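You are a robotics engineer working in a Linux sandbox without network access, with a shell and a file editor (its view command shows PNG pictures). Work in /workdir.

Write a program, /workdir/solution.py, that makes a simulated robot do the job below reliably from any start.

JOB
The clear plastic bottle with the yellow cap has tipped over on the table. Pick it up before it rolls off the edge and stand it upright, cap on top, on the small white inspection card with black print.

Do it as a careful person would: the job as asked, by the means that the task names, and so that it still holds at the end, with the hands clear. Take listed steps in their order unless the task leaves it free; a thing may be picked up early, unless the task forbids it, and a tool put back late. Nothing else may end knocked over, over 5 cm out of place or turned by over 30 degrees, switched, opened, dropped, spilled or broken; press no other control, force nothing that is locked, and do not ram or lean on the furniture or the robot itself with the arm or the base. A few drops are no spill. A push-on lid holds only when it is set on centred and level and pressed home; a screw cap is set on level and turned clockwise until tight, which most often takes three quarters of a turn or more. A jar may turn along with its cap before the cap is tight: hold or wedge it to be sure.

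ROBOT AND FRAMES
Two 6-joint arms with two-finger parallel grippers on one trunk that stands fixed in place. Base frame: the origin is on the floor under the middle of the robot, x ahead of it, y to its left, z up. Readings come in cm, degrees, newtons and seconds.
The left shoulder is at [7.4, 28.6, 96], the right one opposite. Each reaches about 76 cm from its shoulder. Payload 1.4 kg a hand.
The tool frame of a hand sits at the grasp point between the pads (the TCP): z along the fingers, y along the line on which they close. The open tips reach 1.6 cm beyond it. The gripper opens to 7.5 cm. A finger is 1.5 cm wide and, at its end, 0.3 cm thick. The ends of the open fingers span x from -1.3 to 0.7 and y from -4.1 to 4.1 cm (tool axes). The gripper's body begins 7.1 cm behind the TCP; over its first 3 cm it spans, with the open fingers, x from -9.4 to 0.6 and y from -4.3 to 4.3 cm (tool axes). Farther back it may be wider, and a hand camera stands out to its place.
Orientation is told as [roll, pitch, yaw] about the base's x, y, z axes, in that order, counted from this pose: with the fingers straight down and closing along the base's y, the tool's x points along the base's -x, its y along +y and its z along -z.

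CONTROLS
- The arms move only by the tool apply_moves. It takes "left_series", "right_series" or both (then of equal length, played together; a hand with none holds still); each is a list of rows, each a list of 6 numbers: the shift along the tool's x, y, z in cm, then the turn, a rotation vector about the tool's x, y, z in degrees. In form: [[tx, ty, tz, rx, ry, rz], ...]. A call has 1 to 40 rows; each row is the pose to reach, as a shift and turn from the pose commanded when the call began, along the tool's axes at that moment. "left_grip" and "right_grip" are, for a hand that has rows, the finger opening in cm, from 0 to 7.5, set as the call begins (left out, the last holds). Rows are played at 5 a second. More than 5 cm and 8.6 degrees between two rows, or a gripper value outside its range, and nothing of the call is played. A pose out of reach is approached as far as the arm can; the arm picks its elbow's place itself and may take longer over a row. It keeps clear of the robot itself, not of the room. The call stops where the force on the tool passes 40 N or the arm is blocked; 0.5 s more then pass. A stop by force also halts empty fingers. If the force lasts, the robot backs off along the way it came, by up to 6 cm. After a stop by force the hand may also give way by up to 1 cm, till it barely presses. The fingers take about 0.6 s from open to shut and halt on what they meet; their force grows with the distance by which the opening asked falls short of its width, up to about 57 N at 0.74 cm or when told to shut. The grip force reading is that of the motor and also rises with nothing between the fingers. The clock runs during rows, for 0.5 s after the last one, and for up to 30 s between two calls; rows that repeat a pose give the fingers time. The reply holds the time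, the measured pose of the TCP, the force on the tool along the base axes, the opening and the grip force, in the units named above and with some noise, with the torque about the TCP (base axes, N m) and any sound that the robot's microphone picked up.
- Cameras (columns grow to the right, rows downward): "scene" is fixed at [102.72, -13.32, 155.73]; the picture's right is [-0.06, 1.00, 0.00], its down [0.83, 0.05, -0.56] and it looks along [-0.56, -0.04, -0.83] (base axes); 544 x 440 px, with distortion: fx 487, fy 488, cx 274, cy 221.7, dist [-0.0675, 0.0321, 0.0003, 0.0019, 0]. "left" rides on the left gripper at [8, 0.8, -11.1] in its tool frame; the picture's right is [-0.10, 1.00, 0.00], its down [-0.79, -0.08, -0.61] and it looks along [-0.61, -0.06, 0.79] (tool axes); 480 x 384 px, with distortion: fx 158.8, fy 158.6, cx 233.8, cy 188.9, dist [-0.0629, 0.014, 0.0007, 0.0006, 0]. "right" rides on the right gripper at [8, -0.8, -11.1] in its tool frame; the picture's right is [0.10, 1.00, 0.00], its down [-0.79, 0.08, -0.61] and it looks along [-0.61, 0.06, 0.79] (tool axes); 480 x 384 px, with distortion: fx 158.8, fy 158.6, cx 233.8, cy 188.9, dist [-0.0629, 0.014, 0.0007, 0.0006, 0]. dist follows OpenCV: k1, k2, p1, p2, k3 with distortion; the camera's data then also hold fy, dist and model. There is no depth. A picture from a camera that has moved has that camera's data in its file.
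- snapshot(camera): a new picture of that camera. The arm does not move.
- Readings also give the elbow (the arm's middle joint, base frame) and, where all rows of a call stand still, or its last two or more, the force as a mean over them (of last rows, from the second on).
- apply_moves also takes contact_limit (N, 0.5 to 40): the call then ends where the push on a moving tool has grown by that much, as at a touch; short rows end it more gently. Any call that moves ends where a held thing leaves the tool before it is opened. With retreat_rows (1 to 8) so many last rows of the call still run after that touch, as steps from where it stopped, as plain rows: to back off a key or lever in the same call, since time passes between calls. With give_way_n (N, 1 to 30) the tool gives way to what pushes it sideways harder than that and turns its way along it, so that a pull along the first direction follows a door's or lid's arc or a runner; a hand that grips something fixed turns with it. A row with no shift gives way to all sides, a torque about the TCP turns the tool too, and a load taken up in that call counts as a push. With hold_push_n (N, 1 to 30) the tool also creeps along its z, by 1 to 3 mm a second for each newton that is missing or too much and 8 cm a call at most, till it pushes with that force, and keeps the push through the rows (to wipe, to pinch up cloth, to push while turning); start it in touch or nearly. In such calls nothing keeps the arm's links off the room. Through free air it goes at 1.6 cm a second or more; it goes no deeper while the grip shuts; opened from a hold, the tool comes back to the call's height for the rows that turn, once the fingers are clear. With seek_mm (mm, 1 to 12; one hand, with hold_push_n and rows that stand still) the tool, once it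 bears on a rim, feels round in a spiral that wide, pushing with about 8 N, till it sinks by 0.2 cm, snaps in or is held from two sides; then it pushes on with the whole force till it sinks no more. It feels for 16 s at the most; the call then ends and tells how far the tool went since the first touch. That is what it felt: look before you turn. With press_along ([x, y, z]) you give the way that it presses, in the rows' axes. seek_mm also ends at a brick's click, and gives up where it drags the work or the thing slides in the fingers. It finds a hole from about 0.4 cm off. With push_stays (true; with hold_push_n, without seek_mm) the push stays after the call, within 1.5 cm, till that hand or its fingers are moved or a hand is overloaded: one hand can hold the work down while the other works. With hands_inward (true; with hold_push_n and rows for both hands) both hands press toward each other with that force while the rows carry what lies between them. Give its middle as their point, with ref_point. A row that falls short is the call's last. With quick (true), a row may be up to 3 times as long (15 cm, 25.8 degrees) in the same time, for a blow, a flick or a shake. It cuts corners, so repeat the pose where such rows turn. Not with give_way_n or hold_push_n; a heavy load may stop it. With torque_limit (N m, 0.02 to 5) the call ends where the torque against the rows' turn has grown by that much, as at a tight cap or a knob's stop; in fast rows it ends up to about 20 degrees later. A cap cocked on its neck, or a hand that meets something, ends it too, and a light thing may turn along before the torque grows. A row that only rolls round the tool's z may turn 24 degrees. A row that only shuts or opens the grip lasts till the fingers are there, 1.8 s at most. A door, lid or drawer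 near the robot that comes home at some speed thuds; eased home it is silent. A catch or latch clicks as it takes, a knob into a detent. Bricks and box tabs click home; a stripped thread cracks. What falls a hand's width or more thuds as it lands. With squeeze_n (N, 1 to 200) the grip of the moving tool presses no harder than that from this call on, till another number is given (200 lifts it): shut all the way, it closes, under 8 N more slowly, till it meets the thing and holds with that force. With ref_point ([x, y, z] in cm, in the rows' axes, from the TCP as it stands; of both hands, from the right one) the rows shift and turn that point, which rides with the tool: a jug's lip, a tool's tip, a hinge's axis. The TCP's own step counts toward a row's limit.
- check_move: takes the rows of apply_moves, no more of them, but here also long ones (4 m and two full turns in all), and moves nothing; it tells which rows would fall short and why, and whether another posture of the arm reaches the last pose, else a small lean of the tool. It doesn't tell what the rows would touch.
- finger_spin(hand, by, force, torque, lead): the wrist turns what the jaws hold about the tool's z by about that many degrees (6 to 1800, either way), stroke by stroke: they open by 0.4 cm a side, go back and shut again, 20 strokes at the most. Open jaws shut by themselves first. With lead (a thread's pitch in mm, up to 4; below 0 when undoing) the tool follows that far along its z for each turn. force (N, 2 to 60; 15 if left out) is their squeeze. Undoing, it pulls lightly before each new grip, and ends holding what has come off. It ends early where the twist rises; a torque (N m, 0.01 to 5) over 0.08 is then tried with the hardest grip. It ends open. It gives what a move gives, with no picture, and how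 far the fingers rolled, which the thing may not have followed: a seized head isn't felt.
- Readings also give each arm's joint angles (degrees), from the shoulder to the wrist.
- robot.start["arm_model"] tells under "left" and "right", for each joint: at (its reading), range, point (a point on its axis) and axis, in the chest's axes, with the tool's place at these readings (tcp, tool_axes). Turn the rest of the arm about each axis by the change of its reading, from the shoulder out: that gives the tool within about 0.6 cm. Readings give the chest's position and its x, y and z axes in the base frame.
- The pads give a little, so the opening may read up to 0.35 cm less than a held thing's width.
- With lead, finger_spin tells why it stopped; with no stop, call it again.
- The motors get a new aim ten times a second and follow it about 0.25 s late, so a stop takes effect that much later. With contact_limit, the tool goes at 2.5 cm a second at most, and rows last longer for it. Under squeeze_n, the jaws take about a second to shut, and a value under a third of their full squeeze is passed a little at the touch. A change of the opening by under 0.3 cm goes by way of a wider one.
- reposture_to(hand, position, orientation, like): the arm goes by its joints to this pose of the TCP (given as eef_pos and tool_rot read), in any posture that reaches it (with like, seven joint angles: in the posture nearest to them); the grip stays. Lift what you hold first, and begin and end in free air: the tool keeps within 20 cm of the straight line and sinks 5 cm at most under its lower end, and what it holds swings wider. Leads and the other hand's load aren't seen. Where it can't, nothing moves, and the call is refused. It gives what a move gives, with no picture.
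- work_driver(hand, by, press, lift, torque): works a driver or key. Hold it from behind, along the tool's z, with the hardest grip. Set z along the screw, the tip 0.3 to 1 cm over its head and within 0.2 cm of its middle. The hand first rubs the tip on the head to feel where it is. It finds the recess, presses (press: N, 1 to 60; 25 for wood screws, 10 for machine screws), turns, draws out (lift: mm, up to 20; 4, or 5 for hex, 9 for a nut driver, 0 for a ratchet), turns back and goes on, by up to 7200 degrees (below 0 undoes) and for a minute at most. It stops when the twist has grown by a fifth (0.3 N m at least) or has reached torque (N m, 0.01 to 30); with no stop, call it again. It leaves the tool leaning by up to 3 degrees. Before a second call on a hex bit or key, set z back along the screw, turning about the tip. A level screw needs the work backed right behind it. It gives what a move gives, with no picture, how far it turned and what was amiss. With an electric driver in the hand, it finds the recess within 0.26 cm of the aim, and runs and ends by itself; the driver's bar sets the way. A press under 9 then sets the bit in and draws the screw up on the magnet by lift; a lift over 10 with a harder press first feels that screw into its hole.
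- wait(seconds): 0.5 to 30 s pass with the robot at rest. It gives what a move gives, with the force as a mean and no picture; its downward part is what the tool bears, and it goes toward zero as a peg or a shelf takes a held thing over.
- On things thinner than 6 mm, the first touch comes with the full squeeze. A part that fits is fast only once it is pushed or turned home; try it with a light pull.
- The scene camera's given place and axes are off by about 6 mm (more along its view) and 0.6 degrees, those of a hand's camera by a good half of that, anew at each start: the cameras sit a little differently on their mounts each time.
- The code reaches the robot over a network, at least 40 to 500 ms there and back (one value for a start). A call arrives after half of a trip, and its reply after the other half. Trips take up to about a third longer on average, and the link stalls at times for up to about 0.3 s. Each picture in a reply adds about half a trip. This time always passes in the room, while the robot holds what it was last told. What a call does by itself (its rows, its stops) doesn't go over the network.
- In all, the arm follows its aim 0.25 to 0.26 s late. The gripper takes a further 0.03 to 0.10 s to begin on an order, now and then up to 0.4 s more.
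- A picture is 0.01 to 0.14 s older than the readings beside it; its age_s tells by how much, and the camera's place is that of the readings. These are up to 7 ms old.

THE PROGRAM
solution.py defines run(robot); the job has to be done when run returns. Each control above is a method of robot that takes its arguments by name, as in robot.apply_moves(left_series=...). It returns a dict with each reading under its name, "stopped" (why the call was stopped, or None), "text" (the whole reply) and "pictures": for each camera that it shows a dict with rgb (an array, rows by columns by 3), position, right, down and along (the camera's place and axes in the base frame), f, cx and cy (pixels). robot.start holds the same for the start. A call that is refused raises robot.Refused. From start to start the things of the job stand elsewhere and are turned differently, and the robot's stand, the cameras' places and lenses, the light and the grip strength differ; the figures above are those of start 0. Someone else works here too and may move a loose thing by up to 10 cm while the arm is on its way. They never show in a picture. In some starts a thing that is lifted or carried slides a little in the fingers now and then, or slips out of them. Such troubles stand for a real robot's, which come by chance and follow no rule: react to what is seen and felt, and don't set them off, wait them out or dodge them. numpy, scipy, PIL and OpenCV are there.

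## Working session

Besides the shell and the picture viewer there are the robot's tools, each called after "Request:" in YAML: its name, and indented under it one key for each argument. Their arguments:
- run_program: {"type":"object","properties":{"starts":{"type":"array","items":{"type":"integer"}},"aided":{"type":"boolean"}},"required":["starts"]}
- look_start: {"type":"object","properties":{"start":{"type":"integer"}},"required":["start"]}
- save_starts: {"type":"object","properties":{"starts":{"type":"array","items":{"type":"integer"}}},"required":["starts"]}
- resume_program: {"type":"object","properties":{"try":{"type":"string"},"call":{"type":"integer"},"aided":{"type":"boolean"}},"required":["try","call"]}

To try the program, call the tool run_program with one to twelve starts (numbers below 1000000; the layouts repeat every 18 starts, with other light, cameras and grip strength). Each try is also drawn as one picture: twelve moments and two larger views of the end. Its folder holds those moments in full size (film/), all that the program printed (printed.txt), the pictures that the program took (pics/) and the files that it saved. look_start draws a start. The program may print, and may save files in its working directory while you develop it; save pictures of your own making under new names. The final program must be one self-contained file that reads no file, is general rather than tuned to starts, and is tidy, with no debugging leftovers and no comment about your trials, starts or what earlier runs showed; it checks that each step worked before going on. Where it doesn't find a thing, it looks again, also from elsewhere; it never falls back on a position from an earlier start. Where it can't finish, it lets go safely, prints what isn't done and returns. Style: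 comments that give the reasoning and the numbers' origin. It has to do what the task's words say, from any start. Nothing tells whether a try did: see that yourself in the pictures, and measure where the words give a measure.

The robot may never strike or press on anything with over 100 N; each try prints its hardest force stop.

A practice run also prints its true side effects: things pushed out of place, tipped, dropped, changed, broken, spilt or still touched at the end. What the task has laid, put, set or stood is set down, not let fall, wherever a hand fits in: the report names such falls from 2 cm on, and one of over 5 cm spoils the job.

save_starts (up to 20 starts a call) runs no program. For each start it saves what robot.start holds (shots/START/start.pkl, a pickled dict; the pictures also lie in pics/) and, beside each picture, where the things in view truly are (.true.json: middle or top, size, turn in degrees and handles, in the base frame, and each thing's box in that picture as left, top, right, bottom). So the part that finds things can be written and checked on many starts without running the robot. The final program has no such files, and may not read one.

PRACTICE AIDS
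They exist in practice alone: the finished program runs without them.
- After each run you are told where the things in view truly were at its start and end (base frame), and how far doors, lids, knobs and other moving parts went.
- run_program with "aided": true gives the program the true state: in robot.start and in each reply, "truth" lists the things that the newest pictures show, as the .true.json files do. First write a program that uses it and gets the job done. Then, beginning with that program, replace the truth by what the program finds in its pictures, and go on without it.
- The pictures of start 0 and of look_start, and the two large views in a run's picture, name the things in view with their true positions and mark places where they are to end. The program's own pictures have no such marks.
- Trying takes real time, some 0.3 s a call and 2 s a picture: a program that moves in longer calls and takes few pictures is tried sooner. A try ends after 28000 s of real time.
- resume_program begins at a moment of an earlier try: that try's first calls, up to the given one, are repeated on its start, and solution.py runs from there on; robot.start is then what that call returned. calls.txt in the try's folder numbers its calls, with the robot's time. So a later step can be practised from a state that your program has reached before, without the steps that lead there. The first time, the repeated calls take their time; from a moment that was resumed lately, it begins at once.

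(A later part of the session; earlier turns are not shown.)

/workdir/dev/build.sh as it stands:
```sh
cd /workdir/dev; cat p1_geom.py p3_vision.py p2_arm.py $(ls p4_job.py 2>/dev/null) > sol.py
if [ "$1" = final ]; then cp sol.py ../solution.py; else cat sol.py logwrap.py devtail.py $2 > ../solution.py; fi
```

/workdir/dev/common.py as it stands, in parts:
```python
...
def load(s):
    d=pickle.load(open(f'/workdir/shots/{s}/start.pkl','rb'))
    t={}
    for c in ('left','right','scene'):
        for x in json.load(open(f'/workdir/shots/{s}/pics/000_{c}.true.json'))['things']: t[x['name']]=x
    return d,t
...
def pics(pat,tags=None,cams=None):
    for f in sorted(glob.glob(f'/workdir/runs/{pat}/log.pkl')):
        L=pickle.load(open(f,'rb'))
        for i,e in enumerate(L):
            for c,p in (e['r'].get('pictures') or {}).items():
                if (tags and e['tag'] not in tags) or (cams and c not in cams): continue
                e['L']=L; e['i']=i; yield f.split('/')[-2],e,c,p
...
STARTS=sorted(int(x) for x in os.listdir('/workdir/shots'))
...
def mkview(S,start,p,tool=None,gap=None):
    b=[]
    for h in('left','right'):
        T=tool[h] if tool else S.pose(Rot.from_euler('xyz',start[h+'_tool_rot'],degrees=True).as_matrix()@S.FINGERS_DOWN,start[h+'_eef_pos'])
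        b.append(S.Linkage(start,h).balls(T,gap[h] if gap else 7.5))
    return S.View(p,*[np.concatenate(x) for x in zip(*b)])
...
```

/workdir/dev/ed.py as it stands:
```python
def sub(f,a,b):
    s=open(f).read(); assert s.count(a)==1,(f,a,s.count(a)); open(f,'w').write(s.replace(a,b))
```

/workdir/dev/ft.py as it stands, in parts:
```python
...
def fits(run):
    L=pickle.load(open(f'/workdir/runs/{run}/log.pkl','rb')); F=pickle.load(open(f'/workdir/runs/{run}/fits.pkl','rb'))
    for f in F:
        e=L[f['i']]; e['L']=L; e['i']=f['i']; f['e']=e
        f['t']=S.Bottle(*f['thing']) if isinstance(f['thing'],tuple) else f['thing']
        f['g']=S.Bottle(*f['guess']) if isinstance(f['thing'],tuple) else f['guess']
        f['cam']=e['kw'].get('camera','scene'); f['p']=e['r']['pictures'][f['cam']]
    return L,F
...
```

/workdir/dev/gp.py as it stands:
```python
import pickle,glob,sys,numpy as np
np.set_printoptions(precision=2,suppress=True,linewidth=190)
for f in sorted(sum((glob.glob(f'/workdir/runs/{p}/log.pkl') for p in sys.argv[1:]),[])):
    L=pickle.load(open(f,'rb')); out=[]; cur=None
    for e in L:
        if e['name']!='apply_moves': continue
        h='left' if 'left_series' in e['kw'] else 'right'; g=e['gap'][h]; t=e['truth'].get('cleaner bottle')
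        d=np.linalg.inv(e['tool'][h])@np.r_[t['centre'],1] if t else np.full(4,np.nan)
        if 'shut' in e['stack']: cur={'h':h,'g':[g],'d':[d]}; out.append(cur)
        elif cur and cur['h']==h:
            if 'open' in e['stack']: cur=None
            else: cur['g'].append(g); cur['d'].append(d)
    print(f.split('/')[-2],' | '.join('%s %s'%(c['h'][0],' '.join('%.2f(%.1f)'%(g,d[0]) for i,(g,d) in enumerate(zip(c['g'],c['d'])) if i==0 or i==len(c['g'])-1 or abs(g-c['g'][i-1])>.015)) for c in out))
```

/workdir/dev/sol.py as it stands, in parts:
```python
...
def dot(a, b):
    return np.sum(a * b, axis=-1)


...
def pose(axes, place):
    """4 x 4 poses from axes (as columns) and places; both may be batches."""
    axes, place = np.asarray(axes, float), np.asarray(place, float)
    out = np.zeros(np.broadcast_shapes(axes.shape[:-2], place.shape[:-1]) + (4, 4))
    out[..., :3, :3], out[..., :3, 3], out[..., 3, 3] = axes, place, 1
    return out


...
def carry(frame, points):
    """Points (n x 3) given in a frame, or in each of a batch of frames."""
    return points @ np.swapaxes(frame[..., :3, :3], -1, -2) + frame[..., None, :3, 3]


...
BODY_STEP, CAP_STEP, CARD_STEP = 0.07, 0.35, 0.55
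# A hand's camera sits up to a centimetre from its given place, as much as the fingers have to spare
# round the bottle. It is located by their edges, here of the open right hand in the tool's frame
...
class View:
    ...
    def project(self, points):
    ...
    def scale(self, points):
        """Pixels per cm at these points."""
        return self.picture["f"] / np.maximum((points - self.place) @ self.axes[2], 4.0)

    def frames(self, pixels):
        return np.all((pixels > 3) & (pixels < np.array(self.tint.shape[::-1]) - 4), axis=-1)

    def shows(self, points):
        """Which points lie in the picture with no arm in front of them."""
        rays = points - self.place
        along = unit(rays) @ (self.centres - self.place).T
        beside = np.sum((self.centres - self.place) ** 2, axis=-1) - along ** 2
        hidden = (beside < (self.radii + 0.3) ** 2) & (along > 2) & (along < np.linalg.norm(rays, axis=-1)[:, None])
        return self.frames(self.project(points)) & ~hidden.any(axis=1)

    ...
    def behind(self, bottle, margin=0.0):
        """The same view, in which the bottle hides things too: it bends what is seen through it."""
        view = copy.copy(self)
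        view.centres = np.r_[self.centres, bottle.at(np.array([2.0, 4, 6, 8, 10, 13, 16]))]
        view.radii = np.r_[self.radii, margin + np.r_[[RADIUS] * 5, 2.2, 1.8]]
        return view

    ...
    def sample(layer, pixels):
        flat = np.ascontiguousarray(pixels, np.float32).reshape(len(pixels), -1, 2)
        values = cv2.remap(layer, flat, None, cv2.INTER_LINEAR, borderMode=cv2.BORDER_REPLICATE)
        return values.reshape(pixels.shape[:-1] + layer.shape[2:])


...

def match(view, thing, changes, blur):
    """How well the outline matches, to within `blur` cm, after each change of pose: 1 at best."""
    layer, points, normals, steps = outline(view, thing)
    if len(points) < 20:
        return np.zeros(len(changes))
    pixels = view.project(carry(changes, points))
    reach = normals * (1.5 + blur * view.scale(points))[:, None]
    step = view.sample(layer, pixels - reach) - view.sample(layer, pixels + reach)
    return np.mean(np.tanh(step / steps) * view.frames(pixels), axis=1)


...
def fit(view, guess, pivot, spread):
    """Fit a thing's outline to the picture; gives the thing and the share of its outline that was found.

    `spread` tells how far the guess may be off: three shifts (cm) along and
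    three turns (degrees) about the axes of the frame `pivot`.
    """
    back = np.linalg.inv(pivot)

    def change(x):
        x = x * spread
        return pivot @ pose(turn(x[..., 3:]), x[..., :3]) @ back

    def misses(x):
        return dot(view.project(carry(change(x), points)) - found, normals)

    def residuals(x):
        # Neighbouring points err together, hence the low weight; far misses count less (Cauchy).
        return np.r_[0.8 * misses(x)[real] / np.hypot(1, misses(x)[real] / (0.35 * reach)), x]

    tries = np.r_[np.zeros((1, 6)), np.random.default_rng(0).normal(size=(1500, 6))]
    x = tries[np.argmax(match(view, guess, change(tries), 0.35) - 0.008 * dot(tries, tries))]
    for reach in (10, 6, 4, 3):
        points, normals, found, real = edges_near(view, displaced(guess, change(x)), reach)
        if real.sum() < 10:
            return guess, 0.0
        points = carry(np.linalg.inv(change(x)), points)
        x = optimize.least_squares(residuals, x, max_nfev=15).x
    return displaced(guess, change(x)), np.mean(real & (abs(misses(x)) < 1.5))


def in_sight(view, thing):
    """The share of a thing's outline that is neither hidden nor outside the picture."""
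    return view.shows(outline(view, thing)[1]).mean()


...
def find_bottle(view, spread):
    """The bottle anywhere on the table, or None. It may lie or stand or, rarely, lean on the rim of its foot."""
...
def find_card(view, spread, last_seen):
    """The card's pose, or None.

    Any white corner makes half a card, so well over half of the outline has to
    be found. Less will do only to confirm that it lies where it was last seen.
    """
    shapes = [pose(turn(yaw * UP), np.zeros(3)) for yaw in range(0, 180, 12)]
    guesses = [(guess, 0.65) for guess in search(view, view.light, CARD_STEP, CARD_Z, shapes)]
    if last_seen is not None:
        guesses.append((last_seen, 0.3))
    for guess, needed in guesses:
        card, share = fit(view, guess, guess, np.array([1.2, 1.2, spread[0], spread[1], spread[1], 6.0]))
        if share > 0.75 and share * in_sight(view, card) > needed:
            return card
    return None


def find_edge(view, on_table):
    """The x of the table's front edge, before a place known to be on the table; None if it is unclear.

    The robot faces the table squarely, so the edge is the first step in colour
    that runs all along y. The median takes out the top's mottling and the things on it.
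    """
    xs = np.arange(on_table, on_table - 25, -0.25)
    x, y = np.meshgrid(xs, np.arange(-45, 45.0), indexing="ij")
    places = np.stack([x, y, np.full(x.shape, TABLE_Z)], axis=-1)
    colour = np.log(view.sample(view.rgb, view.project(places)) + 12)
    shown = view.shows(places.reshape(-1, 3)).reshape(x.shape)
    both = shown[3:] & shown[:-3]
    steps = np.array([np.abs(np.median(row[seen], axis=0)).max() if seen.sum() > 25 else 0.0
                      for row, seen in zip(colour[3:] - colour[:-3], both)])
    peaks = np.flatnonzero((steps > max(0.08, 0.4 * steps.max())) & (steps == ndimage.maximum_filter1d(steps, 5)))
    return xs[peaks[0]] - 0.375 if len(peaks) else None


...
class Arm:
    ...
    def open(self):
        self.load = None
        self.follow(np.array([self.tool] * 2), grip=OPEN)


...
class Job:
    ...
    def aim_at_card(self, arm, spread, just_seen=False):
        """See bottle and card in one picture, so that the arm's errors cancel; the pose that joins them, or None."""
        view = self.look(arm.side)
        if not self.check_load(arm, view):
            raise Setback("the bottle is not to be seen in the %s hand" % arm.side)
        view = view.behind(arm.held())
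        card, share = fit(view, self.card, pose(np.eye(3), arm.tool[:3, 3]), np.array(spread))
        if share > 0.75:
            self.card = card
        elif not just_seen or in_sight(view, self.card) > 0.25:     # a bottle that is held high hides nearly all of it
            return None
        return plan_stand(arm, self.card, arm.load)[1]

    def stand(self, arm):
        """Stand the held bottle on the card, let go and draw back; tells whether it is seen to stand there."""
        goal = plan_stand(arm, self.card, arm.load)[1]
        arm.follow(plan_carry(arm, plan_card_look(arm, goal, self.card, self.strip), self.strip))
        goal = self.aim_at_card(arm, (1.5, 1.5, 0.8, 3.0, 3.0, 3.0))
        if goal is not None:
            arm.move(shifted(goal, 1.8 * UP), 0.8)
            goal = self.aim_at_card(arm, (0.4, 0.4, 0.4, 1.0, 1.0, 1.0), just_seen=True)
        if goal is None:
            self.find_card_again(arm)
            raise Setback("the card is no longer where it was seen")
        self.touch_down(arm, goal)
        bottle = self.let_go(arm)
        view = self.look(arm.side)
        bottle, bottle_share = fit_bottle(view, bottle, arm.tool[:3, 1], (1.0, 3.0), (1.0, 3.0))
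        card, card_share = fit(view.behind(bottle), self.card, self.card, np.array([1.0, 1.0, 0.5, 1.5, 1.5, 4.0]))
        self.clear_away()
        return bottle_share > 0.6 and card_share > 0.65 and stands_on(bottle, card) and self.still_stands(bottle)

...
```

```bash
cd /workdir/dev && cat > e37.py <<'EOF'
from ed import sub
V='p3_vision.py'; J='p4_job.py'
sub(V,'''def match(view, thing, changes, blur):
    """How well the outline matches, to within `blur` cm, after each change of pose: 1 at best."""''','''def match(view, thing, changes, blur, unseen=0.0):
    """How well the outline matches, to within `blur` cm, after each change of pose.

    A point counts 1 at best, and `unseen` where it is out of sight.
    """''')
sub(V,'''    pixels = view.project(carry(changes, points))
    reach = normals * (1.5 + blur * view.scale(points))[:, None]
    step = view.sample(layer, pixels - reach) - view.sample(layer, pixels + reach)
    return np.mean(np.tanh(step / steps) * view.frames(pixels), axis=1)
''','''    moved = carry(changes, points)
    pixels = view.project(moved)
    reach = normals * (1.5 + blur * view.scale(points))[:, None]
    step = view.sample(layer, pixels - reach) - view.sample(layer, pixels + reach)
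    # Hidden points average 0 by themselves, so the slow test for them is needed only to count them otherwise.
    shown = view.shows(moved) if unseen else view.frames(pixels)
    return np.mean(np.where(shown, np.tanh(step / steps), unseen), axis=1)
''')
sub(V,'''(along < np.linalg.norm(rays, axis=-1)[:, None])
        return self.frames(self.project(points)) & ~hidden.any(axis=1)''','''(along < np.linalg.norm(rays, axis=-1)[..., None])
        return self.frames(self.project(points)) & ~hidden.any(axis=-1)''')
sub(V,"shown = view.shows(places.reshape(-1, 3)).reshape(x.shape)","shown = view.shows(places)")
sub(V,'''    x = tries[np.argmax(match(view, guess, change(tries), 0.35) - 0.008 * dot(tries, tries))]
''','''    # Much of the card is often out of sight; that must not pull it toward poses that would show more of it.
    unseen = 0.0 if isinstance(guess, Bottle) else 0.7
    x = tries[np.argmax(match(view, guess, change(tries), 0.35, unseen) - 0.008 * dot(tries, tries))]
''')
sub(V,"if share > 0.75 and share * in_sight(view, card) > needed:","if share > CARD_SHARE and share * in_sight(view, card) > needed:")
sub(V,"""# A hand's camera sits up to""","""CARD_SHARE = 0.8    # of the card's outline that has to be found: three sides out of four will not do
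# A hand's camera sits up to""")
sub(J,"""        if share > 0.75:
            self.card = card""","""        if share > CARD_SHARE:
            self.card = card""")
sub(J,"card_share > 0.65 and","card_share > CARD_SHARE and")
EOF
python e37.py; sh build.sh; cat > ev9.py <<'EOF'
from common import *
import sol as S, time
from multiprocessing import Pool
items=[]
for s in STARTS:
    d,t=load(s); items.append((f'shot{s}',d,d['pictures']['scene'],None,None,t,'scene'))
for run,e,c,p in pics('01[0-9]_*'):
    if e['i'] and ('survey' in e['stack'] or 'still_stands' in e['stack']) and 'inspection card' in e['truth']:
        items.append((f"{run}:{e['i']}"+('s' if 'still_stands' in e['stack'] else ''),{k:v for k,v in e['L'][0]['r'].items() if k!='pictures'},p,e['tool'],e['gap'],e['truth'],c))
def f(it):
    name,st,p,tool,gap,t,c=it; v=mkview(S,st,p,tool,gap); sp=S.SCENE_SPREAD if c=='scene' else S.HAND_SPREAD; b=S.find_bottle(v,sp); t0=time.process_time()
    T=t['inspection card']; card=S.find_card(v.behind(b) if b else v,sp,None); dt=time.process_time()-t0
    if card is None: return name,c,None,dt
    return name,c,np.linalg.norm(card[:2,3]-T['centre'][:2]),dt
with Pool(2) as P: R=P.map(f,items)
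print(len(R),'mean t',np.mean([r[-1] for r in R]), 'err pct',np.percentile([r[2] for r in R if r[2] is not None],[50,90,100]))
for r in R:
    if r[2] is None or r[2]>2.6: print(r)
EOF
python ev9.py; python - <<'EOF'
import pickle,glob,numpy as np
s=[]
for f in glob.glob('/workdir/runs/01[0-9]_*/fits.pkl'):
    s+=[(round(float(x['share']),2),f.split('/')[-2],x['i']) for x in pickle.load(open(f,'rb')) if x['stack'][-1]=='stand' and not isinstance(x['thing'],tuple)]
print(sorted(s)[:8])
EOF
```

```text
183 mean t 0.5701224817267759 err pct [1.  1.7 3.2]
('shot41', 'scene', np.float64(2.87576978012159), 0.3957710720000023)
('012_start51:13', 'scene', None, 0.9007762370000023)
('014_start0:63s', 'scene', None, 0.9850317040000007)
('014_start1:40', 'scene', None, 0.9660851120000018)
('014_start1:65s', 'scene', None, 0.9024012779999993)
('014_start12:66s', 'scene', None, 1.1788030219999968)
('014_start15:64s', 'scene', None, 0.9529589770000015)
('014_start2:61s', 'scene', None, 1.025728344000001)
('014_start5:56s', 'scene', None, 0.8578062710000012)
('014_start6:57s', 'scene', None, 1.0735424610000024)
('014_start7:72s', 'scene', None, 1.0255583159999873)
('014_start8:58s', 'scene', None, 0.7396674939999883)
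('015_start1:43s', 'scene', None, 0.6699659389999937)
('015_start11:68s', 'scene', None, 1.0189579199999912)
('015_start13:152s', 'scene', None, 0.9294512340000125)
('015_start14:45s', 'scene', None, 0.9845940789999901)
('015_start17:68s', 'scene', None, 1.3137454440000056)
('015_start3:86s', 'scene', None, 0.6956417460000068)
('015_start4:42s', 'scene', None, 0.8646732100000065)
('015_start9:91s', 'scene', None, 0.9252599050000043)
('017_start11:59s', 'scene', None, 1.0247574839999913)
('017_start12:60s', 'scene', None, 1.1822346060000086)
('017_start13:73s', 'scene', None, 0.8020548189999914)
('017_start15:61s', 'scene', None, 0.9792391820000006)
('017_start20:14', 'scene', None, 0.8607953759999987)
('017_start20:25', 'scene', None, 0.9282265119999948)
('017_start3:48s', 'scene', None, 0.9548357680000095)
('017_start4:49s', 'scene', None, 0.892056101999998)
('018_start0:98s', 'scene', None, 0.9228316169999999)
('018_start10:21', 'left', np.float64(3.1809983255263536), 0.3170939139999973)
('018_start17:60s', 'scene', None, 1.2595687759999947)
('018_start2:51s', 'scene', None, 1.1253803299999987)
('018_start5:63s', 'scene', None, 0.9249494489999961)
('018_start6:64s', 'scene', None, 1.1487432690000219)
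('018_start7:64s', 'scene', None, 0.9217433529999965)
('018_start8:39s', 'scene', None, 0.7772347679999996)
('019_start0:62s', 'scene', None, 0.8074741819999929)
('019_start14:81s', 'scene', None, 0.8465930790000016)
('019_start20:59s', 'scene', None, 0.9766137960000094)
('019_start21:50s', 'scene', None, 1.1744879820000023)
('019_start22:51s', 'scene', None, 0.7739168250000006)
('019_start24:55s', 'scene', None, 1.0177981499999902)
('019_start25:62s', 'scene', None, 1.3248097140000112)
('019_start26:49s', 'scene', None, 0.9229538780000155)
('019_start28:44s', 'scene', None, 1.1214949849999982)
('019_start3:44s', 'scene', None, 0.9042512839999972)
('019_start5:63s', 'scene', None, 0.955512065999983)
('019_start7:43s', 'scene', None, 1.1171089780000045)
[(0.81, '013_start13', 40), (0.86, '015_start11', 41), (0.9, '017_start1', 48), (0.91, '013_start11', 34), (0.94, '013_start13', 91), (1.0, '010_start19', 27), (1.0, '010_start21', 27), (1.0, '010_start23', 27)]
```

Request:
run_program:
  starts: [108,109,110,111,112,113,114,115,116,117,118,119]
  aided: true

```text
start 108: the program ran to its end; ended at 145 s after 80 calls; force stops 0; side effects: red pen on the floor; red pen was pushed out of place; picture: runs/020_start108/film.png
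truly, at the start (base frame, cm): cleaner bottle middle [72.8, -6.0, 78.8], turned -90.0 degrees; inspection card middle [63.9, -28.1, 76.1], turned 117.0 degrees; pen middle [61.5, -5.3, 76.4], turned -90.0 degrees
truly, at the end (base frame, cm): cleaner bottle middle [64.3, -28.2, 85.0], turned 109.0 degrees; inspection card middle [64.0, -28.2, 76.1], turned 117.0 degrees; bottle cap middle [64.3, -28.2, 93.2], turned 109.0 degrees
Setback: the bottle slipped out of the left hand.
Setback: the bottle slipped out of the left hand.
Setback: the bottle slipped out of the left hand.
The bottle stands on the card.

start 109: the program ran to its end; ended at 86 s after 43 calls; force stops 0; side effects: none; picture: runs/020_start109/film.png
truly, at the start (base frame, cm): cleaner bottle middle [72.8, 19.4, 78.8], turned -90.0 degrees; inspection card middle [67.4, 1.0, 76.1], turned -148.0 degrees
truly, at the end (base frame, cm): cleaner bottle middle [67.7, 1.3, 85.0], turned -128.0 degrees; inspection card middle [67.4, 1.0, 76.1], turned -148.0 degrees; pen middle [61.5, 20.2, 76.4], turned -90.0 degrees; bottle cap middle [67.7, 1.3, 93.2], turned -128.0 degrees
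The bottle stands on the card.

start 110: the program ran to its end; ended at 81 s after 44 calls; force stops 0; side effects: none; picture: runs/020_start110/film.png
truly, at the start (base frame, cm): cleaner bottle middle [72.8, -1.4, 78.8], turned -90.0 degrees; inspection card middle [73.9, -17.5, 76.1], turned -165.0 degrees; pen middle [61.5, -0.7, 76.4], turned -90.0 degrees
truly, at the end (base frame, cm): cleaner bottle middle [74.2, -17.6, 85.0], turned -147.0 degrees; inspection card middle [73.7, -17.6, 76.1], turned -165.0 degrees; bottle cap middle [74.2, -17.6, 93.2], turned -147.0 degrees
The bottle stands on the card.

start 111: the program ran to its end; ended at 69 s after 40 calls; force stops 0; side effects: none; picture: runs/020_start111/film.png
truly, at the start (base frame, cm): cleaner bottle middle [67.8, 18.5, 78.8], turned -90.0 degrees; inspection card middle [58.3, -15.7, 76.1], turned 118.0 degrees; pen middle [56.5, 19.3, 76.4], turned -90.0 degrees
truly, at the end (base frame, cm): cleaner bottle middle [58.6, -15.6, 85.0], turned -144.0 degrees; inspection card middle [58.3, -15.7, 76.1], turned 118.0 degrees; bottle cap middle [58.6, -15.6, 93.2], turned -144.0 degrees; pen middle [56.5, 19.3, 76.4], turned -90.0 degrees
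The bottle stands on the card.

start 112: the program ran to its end; ended at 68 s after 44 calls; force stops 0; side effects: none; picture: runs/020_start112/film.png
truly, at the start (base frame, cm): cleaner bottle middle [72.8, 0.9, 78.8], turned -90.0 degrees; inspection card middle [71.7, -10.3, 76.1], turned 20.0 degrees; pen middle [61.5, 1.6, 76.4], turned -90.0 degrees
truly, at the end (base frame, cm): cleaner bottle middle [72.0, -10.3, 85.0], turned -137.0 degrees; inspection card middle [71.7, -10.3, 76.1], turned 20.0 degrees; bottle cap middle [72.0, -10.3, 93.2], turned -137.0 degrees
The bottle stands on the card.

start 113: the program ran to its end; ended at 70 s after 43 calls; force stops 0; side effects: none; picture: runs/020_start113/film.png
truly, at the start (base frame, cm): cleaner bottle middle [67.7, -6.3, 78.8], turned -90.0 degrees; inspection card middle [65.3, -25.1, 76.1], turned -110.0 degrees; pen middle [56.5, -5.6, 76.4], turned -90.0 degrees
truly, at the end (base frame, cm): cleaner bottle middle [65.4, -25.2, 85.0], turned -157.0 degrees; inspection card middle [65.0, -25.2, 76.1], turned -110.0 degrees; bottle cap middle [65.4, -25.2, 93.2], turned -157.0 degrees; pen middle [56.5, -5.6, 76.4], turned -90.0 degrees
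The bottle stands on the card.

start 114: the program ran to its end; ended at 83 s after 42 calls; force stops 0; side effects: none; picture: runs/020_start114/film.png
truly, at the start (base frame, cm): cleaner bottle middle [67.7, -6.4, 78.8], turned -90.0 degrees; inspection card middle [61.1, -20.5, 76.1], turned 174.0 degrees; pen middle [56.5, -5.7, 76.4], turned -90.0 degrees
truly, at the end (base frame, cm): cleaner bottle middle [61.0, -20.6, 85.0], turned -136.0 degrees; inspection card middle [61.1, -20.5, 76.1], turned 174.0 degrees; bottle cap middle [61.0, -20.6, 93.2], turned -136.0 degrees; pen middle [56.5, -5.7, 76.4], turned -90.0 degrees
The bottle stands on the card.

start 115: the program ran to its end; ended at 106 s after 63 calls; force stops 0; side effects: check card tipped; check card was pushed out of place; picture: runs/020_start115/film.png
truly, at the start (base frame, cm): cleaner bottle middle [72.8, 3.9, 78.8], turned -90.0 degrees; inspection card middle [73.0, -16.4, 76.1], turned 148.0 degrees; pen middle [61.5, 4.6, 76.4], turned -90.0 degrees
truly, at the end (base frame, cm): cleaner bottle middle [68.9, -23.3, 85.0], turned 116.0 degrees; inspection card middle [68.5, -23.4, 76.1], turned 142.0 degrees; bottle cap middle [68.9, -23.3, 93.2], turned 116.0 degrees
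Setback: the bottle slipped out of the left hand.
Setback: the bottle slipped out of the left hand.
The bottle stands on the card.

start 116: the program ran to its end; ended at 74 s after 39 calls; force stops 0; side effects: none; picture: runs/020_start116/film.png
truly, at the start (base frame, cm): cleaner bottle middle [72.8, 6.7, 78.8], turned -90.0 degrees; inspection card middle [64.0, -24.5, 76.1], turned -160.0 degrees; pen middle [61.5, 7.4, 76.4], turned -90.0 degrees
truly, at the end (base frame, cm): cleaner bottle middle [64.9, -24.1, 85.0], turned -145.0 degrees; inspection card middle [63.6, -24.6, 76.1], turned -160.0 degrees; bottle cap middle [64.9, -24.1, 93.2], turned -145.0 degrees; pen middle [61.5, 7.4, 76.4], turned -90.0 degrees
The bottle stands on the card.

start 117: the program ran to its end; ended at 69 s after 41 calls; force stops 0; side effects: none; picture: runs/020_start117/film.png
truly, at the start (base frame, cm): cleaner bottle middle [77.8, 21.9, 78.8], turned -90.0 degrees; inspection card middle [73.7, -14.0, 76.1], turned -161.0 degrees
truly, at the end (base frame, cm): cleaner bottle middle [73.9, -13.8, 85.0], turned -146.0 degrees; inspection card middle [73.6, -14.1, 76.1], turned -161.0 degrees; pen middle [66.5, 22.6, 76.4], turned -90.0 degrees; bottle cap middle [73.9, -13.8, 93.2], turned -146.0 degrees
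The bottle stands on the card.

start 118: the program ran to its end; ended at 98 s after 57 calls; force stops 0; side effects: none; picture: runs/020_start118/film.png
truly, at the start (base frame, cm): cleaner bottle middle [72.7, 13.1, 78.8], turned -90.0 degrees; inspection card middle [63.2, -19.4, 76.1], turned 165.0 degrees
truly, at the end (base frame, cm): cleaner bottle middle [63.2, -19.4, 85.0], turned 131.0 degrees; inspection card middle [63.2, -19.5, 76.1], turned 165.0 degrees; bottle cap middle [63.2, -19.4, 93.2], turned 131.0 degrees; pen middle [61.5, 13.8, 76.4], turned -90.0 degrees
Setback: the bottle slipped out of the left hand.
The bottle stands on the card.

start 119: the program ran to its end; ended at 67 s after 41 calls; force stops 0; side effects: none; picture: runs/020_start119/film.png
truly, at the start (base frame, cm): cleaner bottle middle [72.8, 26.7, 78.8], turned -89.0 degrees; inspection card middle [74.5, -5.3, 76.1], turned -13.0 degrees; pen middle [61.5, 27.4, 76.4], turned -90.0 degrees
truly, at the end (base frame, cm): cleaner bottle middle [74.8, -5.2, 85.0], turned -139.0 degrees; inspection card middle [74.6, -5.3, 76.1], turned -13.0 degrees; pen middle [61.5, 27.4, 76.4], turned -90.0 degrees
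The bottle stands on the card.
```

```bash
cd /workdir/dev && python tl.py 020_start108 0 58 | cut -c1-210; python tl.py 020_start115 0 45 | cut -c1-210;  python tl.py 020_start118 5 22 | cut -c1-210; python gp.py '020_*'
```

```text
0  start []  
1 step/pick/send_free/travel/fly l 6.5 20 [57.7 -3.9 88.9] gap 7.53 ([72.8, -6.0, 78.8], -90.0, 91) [ 3.2 -0.9 18. ]   
2 step/pick/look snapshot ['left']  
3 step/pick/move/fly l 8.5 5 [61.1 -6.3 83. ] gap 7.53 ([72.8, -6.0, 78.8], -90.0, 91) [-1.1  0.7 12.4]   
4 step/pick/look snapshot ['left']  
5 step/pick/move/fly l 10.9 7 [66.  -6.3 79.2] gap 7.53 ([72.8, -6.0, 78.8], -90.0, 91) [-2.5  0.3  6.3]   
6 step/pick/shut l 12.6 4 [66.1 -6.4 79.2] gap 5.62 ([72.8, -6.1, 78.8], -89.0, 91) [-2.4  0.2  6.3]   
7 step/pick l 14.2 5 [66.  -6.4 82.1] gap 5.75 ([72.0, -6.2, 78.9], -88.0, 90) [0.4 0.5 6.8]   
8 clear_away/open l 15.2 2 [66.5 -6.7 83.6] gap 7.51 ([72.4, -7.3, 78.9], -89.0, 90) [2.1 0.1 7.3]   
9 clear_away l 17.0 6 [60.1 -6.2 86.2] gap 7.51 ([72.4, -7.3, 78.9], -89.0, 90) [ 1.9 -0.  14.2]   
10 clear_away/park/travel/fly l 21.5 19 [ 34.   29.9 100.3] gap 7.51 ([72.4, -7.3, 78.9], -89.0, 90) [-31.3 -37.3  30.7]   
11 clear_away/park/travel/fly r 23.1 5 [ 34.  -29.9 100.2] gap 7.52 ([72.4, -7.3, 78.9], -89.0, 90) [-31.4  22.4  30.9]   
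12 step/survey/overviews/look snapshot ['scene']  
13 step/pick/send_free/travel/fly l 29.0 17 [57.2 -5.2 88.7] gap 7.51 ([72.4, -7.3, 78.9], -89.0, 90) [ 3.  -1.  17.9]   
14 step/pick/look snapshot ['left']  
15 step/pick/move/fly l 31.2 6 [61.2 -7.6 82.9] gap 7.51 ([72.4, -7.3, 78.9], -89.0, 90) [-0.9  0.4 11.9]   
16 step/pick/look snapshot ['left']  
17 step/pick/move/fly l 33.6 7 [66.3 -7.6 79.1] gap 7.51 ([72.4, -7.3, 78.9], -89.0, 90) [-2.3  0.2  5.6]   
18 step/pick/shut l 35.3 4 [66.4 -7.6 79.1] gap 5.72 ([72.5, -7.3, 78.9], -89.0, 90) [-2.3  0.2  5.7]   
19 step/pick l 37.0 5 [66.1 -7.5 81.3] gap 5.72 ([72.1, -7.1, 80.7], -90.0, 92) [-2.   0.4  5.7]   
20 step/hand_over l 39.0 6 [66.2 -7.4 83.2] gap 5.72 ([72.2, -7.3, 82.6], -91.0, 92) [-2.1  0.2  5.6]   
21 step/hand_over l 40.8 6 [66.6 -6.6 83.7] gap 5.72 ([72.5, -6.9, 83.2], -96.0, 91) [-2.1  0.2  5.6]   
22 step/hand_over l 42.6 6 [67.2 -5.1 84.1] gap 5.72 ([72.9, -6.4, 83.9], -103.0, 90) [-2.1  0.1  5.5]   
23 step/hand_over l 44.2 5 [68.  -2.8 84.8] gap 5.72 ([73.2, -5.3, 84.9], -116.0, 87) [-2.1  0.1  5.4]   
24 step/hand_over l 46.8 5 [69.  -0.7 86.5] gap 0.0 ([65.4, -11.2, 78.9], 55.0, 90) [ 6.7 -9.7  6.5]  stopped in row 5 (left hand): the held thing left the tool; the comman ['thud, thud, thud']
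25 clear_away/open l 48.3 2 [69.  -0.7 86.5] gap 7.48 ([65.4, -11.2, 78.9], 55.0, 90) [ 6.7 -9.7  6.5]   
26 clear_away l 49.9 5 [64.2  4.  88.3] gap 7.48 ([65.4, -11.2, 78.9], 55.0, 90) [ 6.6 -9.9 13.4]   
27 clear_away/park/travel/fly l 53.8 16 [ 33.9  30.2 100.1] gap 7.48 ([65.4, -11.2, 78.9], 55.0, 90) [-24.5 -41.5  28.8]   
28 step/survey/overviews/look snapshot ['scene']  
29 step/pick/send_free/travel/fly l 60.0 16 [54.8 -3.2 91. ] gap 7.48 ([65.4, -11.2, 78.9], 55.0, 90) [ 1.1 -0.8 17.9]   
30 step/pick/look snapshot ['left']  
31 step/pick/move/fly l 62.2 6 [58.5 -6.7 83.7] gap 7.48 ([65.4, -11.2, 78.9], 55.0, 90) [-0.8  0.2  9.5]   
32 step/pick/look snapshot ['left']  
33 step/pick/move/fly l 64.5 7 [62.  -9.3 79.1] gap 7.48 ([65.4, -11.2, 78.9], 55.0, 90) [-1.9  0.3  3.3]   
34 step/pick/shut l 66.2 4 [62.1 -9.3 79.2] gap 5.73 ([65.6, -11.2, 78.9], 55.0, 90) [-1.9  0.4  3.4]   
35 step/pick l 68.8 5 [62.7 -9.7 83.7] gap 0.06 ([64.0, -12.2, 78.9], -125.0, 90) [ 2.9 -1.3  4.6]  stopped in row 5 (left hand): the held thing left the tool; the comman 
36 clear_away/open l 70.3 2 [62.8 -9.7 83.8] gap 7.49 ([64.0, -12.2, 78.9], -125.0, 90) [ 2.9 -1.3  4.6]   
37 clear_away l 72.1 6 [58.  -6.3 87.5] gap 7.49 ([64.0, -12.2, 78.9], -125.0, 90) [ 3.1 -1.4 11.5]   
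38 clear_away/park/travel/fly l 76.3 18 [ 34.1  30.1 100.2] gap 7.49 ([64.0, -12.2, 78.9], -125.0, 90) [-23.  -42.2  28.7]   
39 step/survey/overviews/look snapshot ['scene']  
40 step/pick/send_free/travel/fly l 82.7 16 [53.9 -4.4 91.6] gap 7.49 ([64.0, -12.2, 78.9], -125.0, 90) [ 1.  -0.7 17.9]   
41 step/pick/look snapshot ['left']  
42 step/pick/move/fly l 85.0 7 [57.3 -7.7 83.9] gap 7.49 ([64.0, -12.2, 78.9], -125.0, 90) [-0.5  0.1  9.4]   
43 step/pick/look snapshot ['left']  
44 step/pick/move/fly l 87.4 7 [ 60.7 -10.4  79.3] gap 7.49 ([64.0, -12.2, 78.9], -125.0, 90) [-1.9  0.4  3.3]   
45 step/pick/shut l 89.0 4 [ 60.7 -10.4  79.3] gap 5.55 ([64.0, -12.1, 78.8], -123.0, 91) [-1.8  0.5  3.3]   
46 step/pick l 90.6 5 [ 60.8 -10.4  82.3] gap 5.55 ([64.1, -12.2, 81.6], -122.0, 91) [-1.7  0.4  3.4]   
47 step/hand_over l 92.5 6 [ 63.1 -10.1  82.7] gap 5.55 ([66.2, -12.3, 82.1], -130.0, 89) [-1.7  0.1  3.4]   
48 step/hand_over l 94.4 6 [65.1 -8.3 83.2] gap 5.55 ([67.9, -10.8, 82.9], -148.0, 85) [-1.7  0.   3.4]   
49 step/hand_over l 96.2 6 [66.8 -5.4 84.4] gap 5.55 ([68.9, -8.3, 84.4], -165.0, 81) [-1.4 -0.2  3.3]   
50 step/hand_over l 98.0 6 [68.  -2.3 86.2] gap 5.55 ([69.4, -5.5, 86.8], 175.0, 73) [-1.6 -0.2  3.2]   
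51 step/hand_over/travel/fly r 102.1 17 [ 62.9 -12.5  88.2] gap 7.52 ([69.4, -5.5, 86.8], 175.0, 73) [-0.2 -1.   9.6]   
52 step/hand_over/look snapshot ['right']  
53 step/hand_over/move/fly r 104.2 4 [65.  -7.9 87. ] gap 7.52 ([69.4, -5.5, 86.9], 175.0, 73) [-1.8 -0.5  4.6]   
54 step/hand_over/look snapshot ['right']  
55 step/hand_over/move/fly r 106.3 6 [68.5 -3.8 86.9] gap 7.52 ([69.6, -5.3, 86.9], 176.0, 73) [-1.7 -0.6 -0.5]   
56 step/hand_over/shut r 108.0 4 [68.5 -3.6 87.1] gap 5.6 ([69.6, -5.2, 86.8], 176.0, 73) [-1.6 -0.9 -0.5]   
57 step/hand_over/open l 109.0 2 [68.1 -2.1 86.1] gap 7.49 ([69.6, -5.2, 86.6], 176.0, 74) [-1.4 -0.1  3.2]   
58 step/hand_over/clear_away l 110.6 5 [64.5  3.5 88.1] gap 7.49 ([69.6, -5.2, 86.5], 176.0, 74) [-1.2 -0.2 10.1]   
0  start []  
1 step/pick/send_free/travel/fly l 6.0 20 [61.1  5.5 90.7] gap 7.48 ([72.8, 3.9, 78.8], -90.0, 91) [ 2.7  0.1 16.5]   
2 step/pick/look snapshot ['left']  
3 step/pick/move/fly l 8.1 6 [64.2  3.4 83. ] gap 7.48 ([72.8, 3.9, 78.8], -90.0, 91) [-1.2  0.6  9.5]   
4 step/pick/look snapshot ['left']  
5 step/pick/move/fly l 10.3 7 [68.8  3.8 78.4] gap 7.48 ([72.8, 3.9, 78.8], -90.0, 91) [-2.5  0.   3.1]   
6 step/pick/shut l 11.9 4 [68.8  3.8 78.4] gap 5.55 ([72.8, 3.5, 78.8], -88.0, 91) [-2.5 -0.4  3.1]   
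7 step/pick l 13.5 5 [68.9  3.7 81.2] gap 5.55 ([72.8, 3.5, 81.4], -88.0, 91) [-2.3 -0.3  3.1]   
8 step/hand_over l 15.2 5 [69.2  0.8 82.3] gap 5.55 ([73.3, 0.0, 82.9], -98.0, 88) [-2.5 -0.1  3.4]   
9 step/hand_over l 16.7 5 [69.5 -2.5 83.5] gap 5.55 ([73.3, -4.4, 84.3], -110.0, 84) [-2.5 -0.2  3.5]   
10 step/hand_over l 18.3 5 [69.  -5.9 84.2] gap 5.55 ([72.4, -8.8, 85.1], -122.0, 81) [-2.6 -0.2  3.7]   
11 step/hand_over l 20.5 5 [67.5 -9.2 86.3] gap 0.0 ([73.5, -9.4, 78.9], -139.0, 90) [6.4 2.9 6.5]  card->[68.4, -23.4, 76.1] stopped in row 5 (left hand): the held thing left the tool; the comman 
12 clear_away/open l 21.9 2 [67.4 -9.2 86.3] gap 7.49 ([73.5, -9.4, 78.9], -139.0, 90) [6.4 3.  6.5]   
13 clear_away l 23.9 7 [62.8 -4.6 88.7] gap 7.49 ([73.5, -9.4, 78.9], -139.0, 90) [ 6.7  3.  13.4]   
14 clear_away/park/travel/fly l 28.1 18 [ 33.9  30.  100.1] gap 7.49 ([73.5, -9.4, 78.9], -139.0, 90) [-32.5 -39.3  31.1]   
15 clear_away/park/travel/fly r 29.8 6 [ 34.1 -30.1 100.3] gap 7.51 ([73.5, -9.4, 78.9], -139.0, 90) [-32.2  20.5  31.3]   
16 step/survey/overviews/look snapshot ['scene']  
17 step/pick/send_free/travel/fly l 35.0 16 [62.1  0.5 90.8] gap 7.49 ([73.5, -9.4, 78.9], -139.0, 90) [ 0.6 -3.8 18.8]   
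18 step/pick/look snapshot ['left']  
19 step/pick/move/fly l 37.1 6 [64.8 -3.  83.7] gap 7.49 ([73.5, -9.4, 78.9], -139.0, 90) [-1.8 -0.6 11.7]   
20 step/pick/look snapshot ['left']  
21 step/pick/move/fly l 39.6 8 [69.2 -4.7 79.5] gap 7.49 ([73.5, -9.4, 78.9], -139.0, 90) [-3.3 -0.3  5.5]   
22 step/pick/shut l 41.6 4 [69.2 -4.6 79.5] gap 5.55 ([73.5, -9.5, 78.9], -138.0, 90) [-3.4 -0.3  5.5]   
23 step/pick l 43.2 5 [68.9 -4.5 81.9] gap 5.55 ([73.3, -9.3, 81.0], -137.0, 91) [-3.2 -0.4  5.7]   
24 step/hand_over l 44.9 5 [68.6 -4.4 82.2] gap 5.55 ([72.7, -9.5, 81.3], -141.0, 90) [-3.2 -0.5  5.8]   
25 step/hand_over l 46.5 5 [68.3 -4.3 82.6] gap 5.55 ([72.2, -9.7, 82.1], -148.0, 86) [-3.1 -0.4  5.9]   
26 step/hand_over l 48.0 5 [67.9 -4.  84.6] gap 5.55 ([71.2, -10.0, 84.9], -167.0, 77) [-2.9 -0.3  6.2]   
27 step/hand_over l 50.4 4 [67.8 -4.2 86.3] gap 0.0 ([58.8, -16.9, 78.9], 37.0, 88) [  2.5 -15.3   7.5]  stopped in row 4 (left hand): the held thing left the tool; the comman ['thud, thud']
28 clear_away/open l 51.8 2 [67.8 -4.1 86.3] gap 7.5 ([58.8, -16.9, 78.9], 37.0, 88) [  2.5 -15.3   7.5]   
29 clear_away l 53.4 5 [64.3  1.6 88. ] gap 7.5 ([58.8, -16.9, 78.9], 37.0, 88) [  2.5 -15.5  14.5]   
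30 clear_away/park/travel/fly l 57.6 18 [ 33.9  30.  100.2] gap 7.5 ([58.8, -16.9, 78.9], 37.0, 88) [-18.2 -46.8  27.4]   
31 step/survey/overviews/look snapshot ['scene']  
32 step/pick/send_free/travel/fly r 62.6 16 [ 56.6 -20.4  93.5] gap 7.51 ([58.8, -16.9, 78.9], 37.0, 88) [-3.4 -3.4 14.4]   
33 step/pick/look snapshot ['right']  
34 step/pick/move/fly r 64.6 6 [ 57.4 -18.9  84.9] gap 7.51 ([58.8, -16.9, 78.9], 37.0, 88) [-1.4 -0.7  6.3]   
35 step/pick/look snapshot ['right']  
36 step/pick/move/fly r 67.0 7 [ 58.  -15.7  78.9] gap 7.51 ([58.8, -16.9, 78.9], 37.0, 88) [-1.3 -0.1 -0.5]   
37 step/pick/shut r 68.5 4 [ 58.1 -15.7  78.9] gap 5.6 ([58.9, -16.8, 78.8], 36.0, 89) [-1.3 -0.1 -0.4]   
38 step/pick r 70.1 5 [ 58.5 -15.8  81.8] gap 5.6 ([59.3, -16.9, 81.6], 37.0, 88) [-1.3 -0.2 -0.3]   
39 step/stand r 72.0 6 [ 60.9 -16.3  83.2] gap 5.6 ([61.7, -17.4, 83.2], 48.0, 80) [-1.3 -0.2 -0.3]   
40 step/stand r 73.8 6 [ 64.2 -16.6  84.1] gap 5.6 ([64.9, -17.7, 84.1], 66.0, 67) [-1.2 -0.4 -0.1]   
41 step/stand r 75.5 6 [ 65.8 -16.9  85.7] gap 5.6 ([66.4, -17.9, 85.9], 81.0, 55) [-1.1 -0.5 -0.1]   
42 step/stand r 77.3 6 [ 66.4 -17.1  86.5] gap 5.6 ([66.9, -18.0, 86.7], 89.0, 47) [-0.9 -0.5 -0. ]   
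43 step/stand r 79.1 6 [ 66.5 -17.3  86.9] gap 5.6 ([67.0, -18.1, 87.1], 96.0, 39) [-0.8 -0.5  0.1]   
44 step/stand r 80.8 6 [ 66.3 -17.5  87.1] gap 5.6 ([66.8, -18.2, 87.4], 102.0, 31) [-0.7 -0.6  0.1]   
45 step/stand r 82.6 6 [ 65.9 -17.6  87.2] gap 5.6 ([66.3, -18.3, 87.6], 107.0, 22) [-0.6 -0.5  0. ]   
5 step/pick/move/fly l 10.7 7 [68.7 12.7 78.9] gap 7.49 ([72.7, 13.1, 78.8], -90.0, 91) [-2.6  0.2  3. ]   
6 step/pick/shut l 12.3 4 [68.8 12.8 79. ] gap 5.62 ([72.8, 12.7, 78.8], -89.0, 91) [-2.6 -0.3  3.1]   
7 step/pick l 14.0 5 [68.8 12.8 81.8] gap 5.62 ([72.8, 12.7, 81.5], -89.0, 91) [-2.5 -0.2  3.2]   
8 step/hand_over l 16.1 6 [69.3 10.3 82. ] gap 5.62 ([73.4, 9.8, 81.9], -98.0, 87) [-2.5  0.1  3.3]   
9 step/hand_over l 18.0 6 [70.2  6.5 83.4] gap 5.66 ([74.6, 6.1, 78.9], -118.0, 90) [1.6 1.3 5.9]   
10 clear_away/open l 19.0 2 [70.4  6.3 83.8] gap 7.5 ([75.8, 8.7, 78.9], -117.0, 90) [2.3 4.3 6. ]   
11 clear_away l 20.9 6 [64.9  8.6 87.5] gap 7.5 ([75.8, 8.7, 78.9], -117.0, 90) [ 2.4  4.4 13. ]   
12 clear_away/park/travel/fly l 24.7 16 [ 34.   30.2 100.3] gap 7.5 ([75.8, 8.7, 78.9], -117.0, 90) [-34.5 -21.6  31.8]   
13 clear_away/park/travel/fly r 26.6 6 [ 34.1 -30.  100.2] gap 7.51 ([75.8, 8.7, 78.9], -117.0, 90) [-34.2  38.8  31.9]   
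14 step/survey/overviews/look snapshot ['scene']  
15 step/pick/send_free/travel/fly l 32.5 14 [64.9 15.8 91.3] gap 7.5 ([75.8, 8.7, 78.9], -117.0, 90) [ 1.5 -2.3 17.8]   
16 step/pick/look snapshot ['left']  
17 step/pick/move/fly l 34.8 6 [67.5 12.2 84.3] gap 7.5 ([75.8, 8.7, 78.9], -117.0, 90) [-1.6  0.2 10.4]   
18 step/pick/look snapshot ['left']  
19 step/pick/move/fly l 37.3 7 [71.  10.9 79.1] gap 7.5 ([75.8, 8.7, 78.9], -117.0, 90) [-3.2  0.   4.2]   
20 step/pick/shut l 38.9 4 [71.1 10.9 79.2] gap 5.69 ([75.9, 8.7, 78.9], -117.0, 90) [-3.2  0.   4.3]   
21 step/pick l 40.6 5 [71.  11.  82.1] gap 5.69 ([75.7, 8.7, 81.6], -117.0, 90) [-2.9 -0.1  4.3]   
22 step/hand_over l 42.6 6 [71.1  8.8 82.7] gap 5.69 ([75.4, 5.8, 82.6], -134.0, 85) [-2.9 -0.1  4.4]   
020_start108 l 5.62(-2.4) 5.75(0.4) | l 5.72(-2.3) 0.00(6.7) | l 5.73(-1.9) 0.06(2.9) | l 5.55(-1.8) 5.55(-1.6) | r 5.60(-1.6) 5.55(-0.9) 5.48(-0.5) 5.48(-0.5)
020_start109 l 5.56(-4.1) 5.56(-5.3) | r 5.62(-1.1) 5.62(-0.4)
020_start110 l 5.56(-1.6) 5.56(-1.4) | r 5.65(-1.3) 5.65(-0.1)
020_start111 l 5.54(-2.1) 5.53(-1.1) | r 5.61(-1.6) 5.61(-0.3)
020_start112 l 5.65(-4.1) 5.65(-5.1) | r 5.58(-0.6) 5.58(-0.4)
020_start113 l 5.69(-3.4) 5.61(-2.9) 5.61(-3.0) | r 5.69(-0.4) 5.65(-0.2) 5.58(-2.0) 5.58(-2.2)
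020_start114 l 5.68(-3.8) 5.68(-4.4) | r 5.66(-0.9) 5.66(-0.3)
020_start115 l 5.55(-2.5) 0.00(6.4) | l 5.55(-3.4) 0.00(2.5) | r 5.60(-1.3) 5.60(-0.5)
020_start116 l 5.61(-2.6) 5.61(-2.4) | r 5.67(-1.3) 5.67(0.7)
020_start117 l 5.56(-1.9) 5.56(-1.2) | r 5.53(-1.2) 5.53(-0.3)
020_start118 l 5.62(-2.6) 5.66(1.6) | l 5.69(-3.2) 5.69(-2.9) | r 5.70(-0.8) 5.68(-1.6) 5.70(-1.7) 5.70(-1.8)
020_start119 l 5.54(-2.8) 5.54(-2.1) | r 5.52(-1.2) 5.51(0.2)
```

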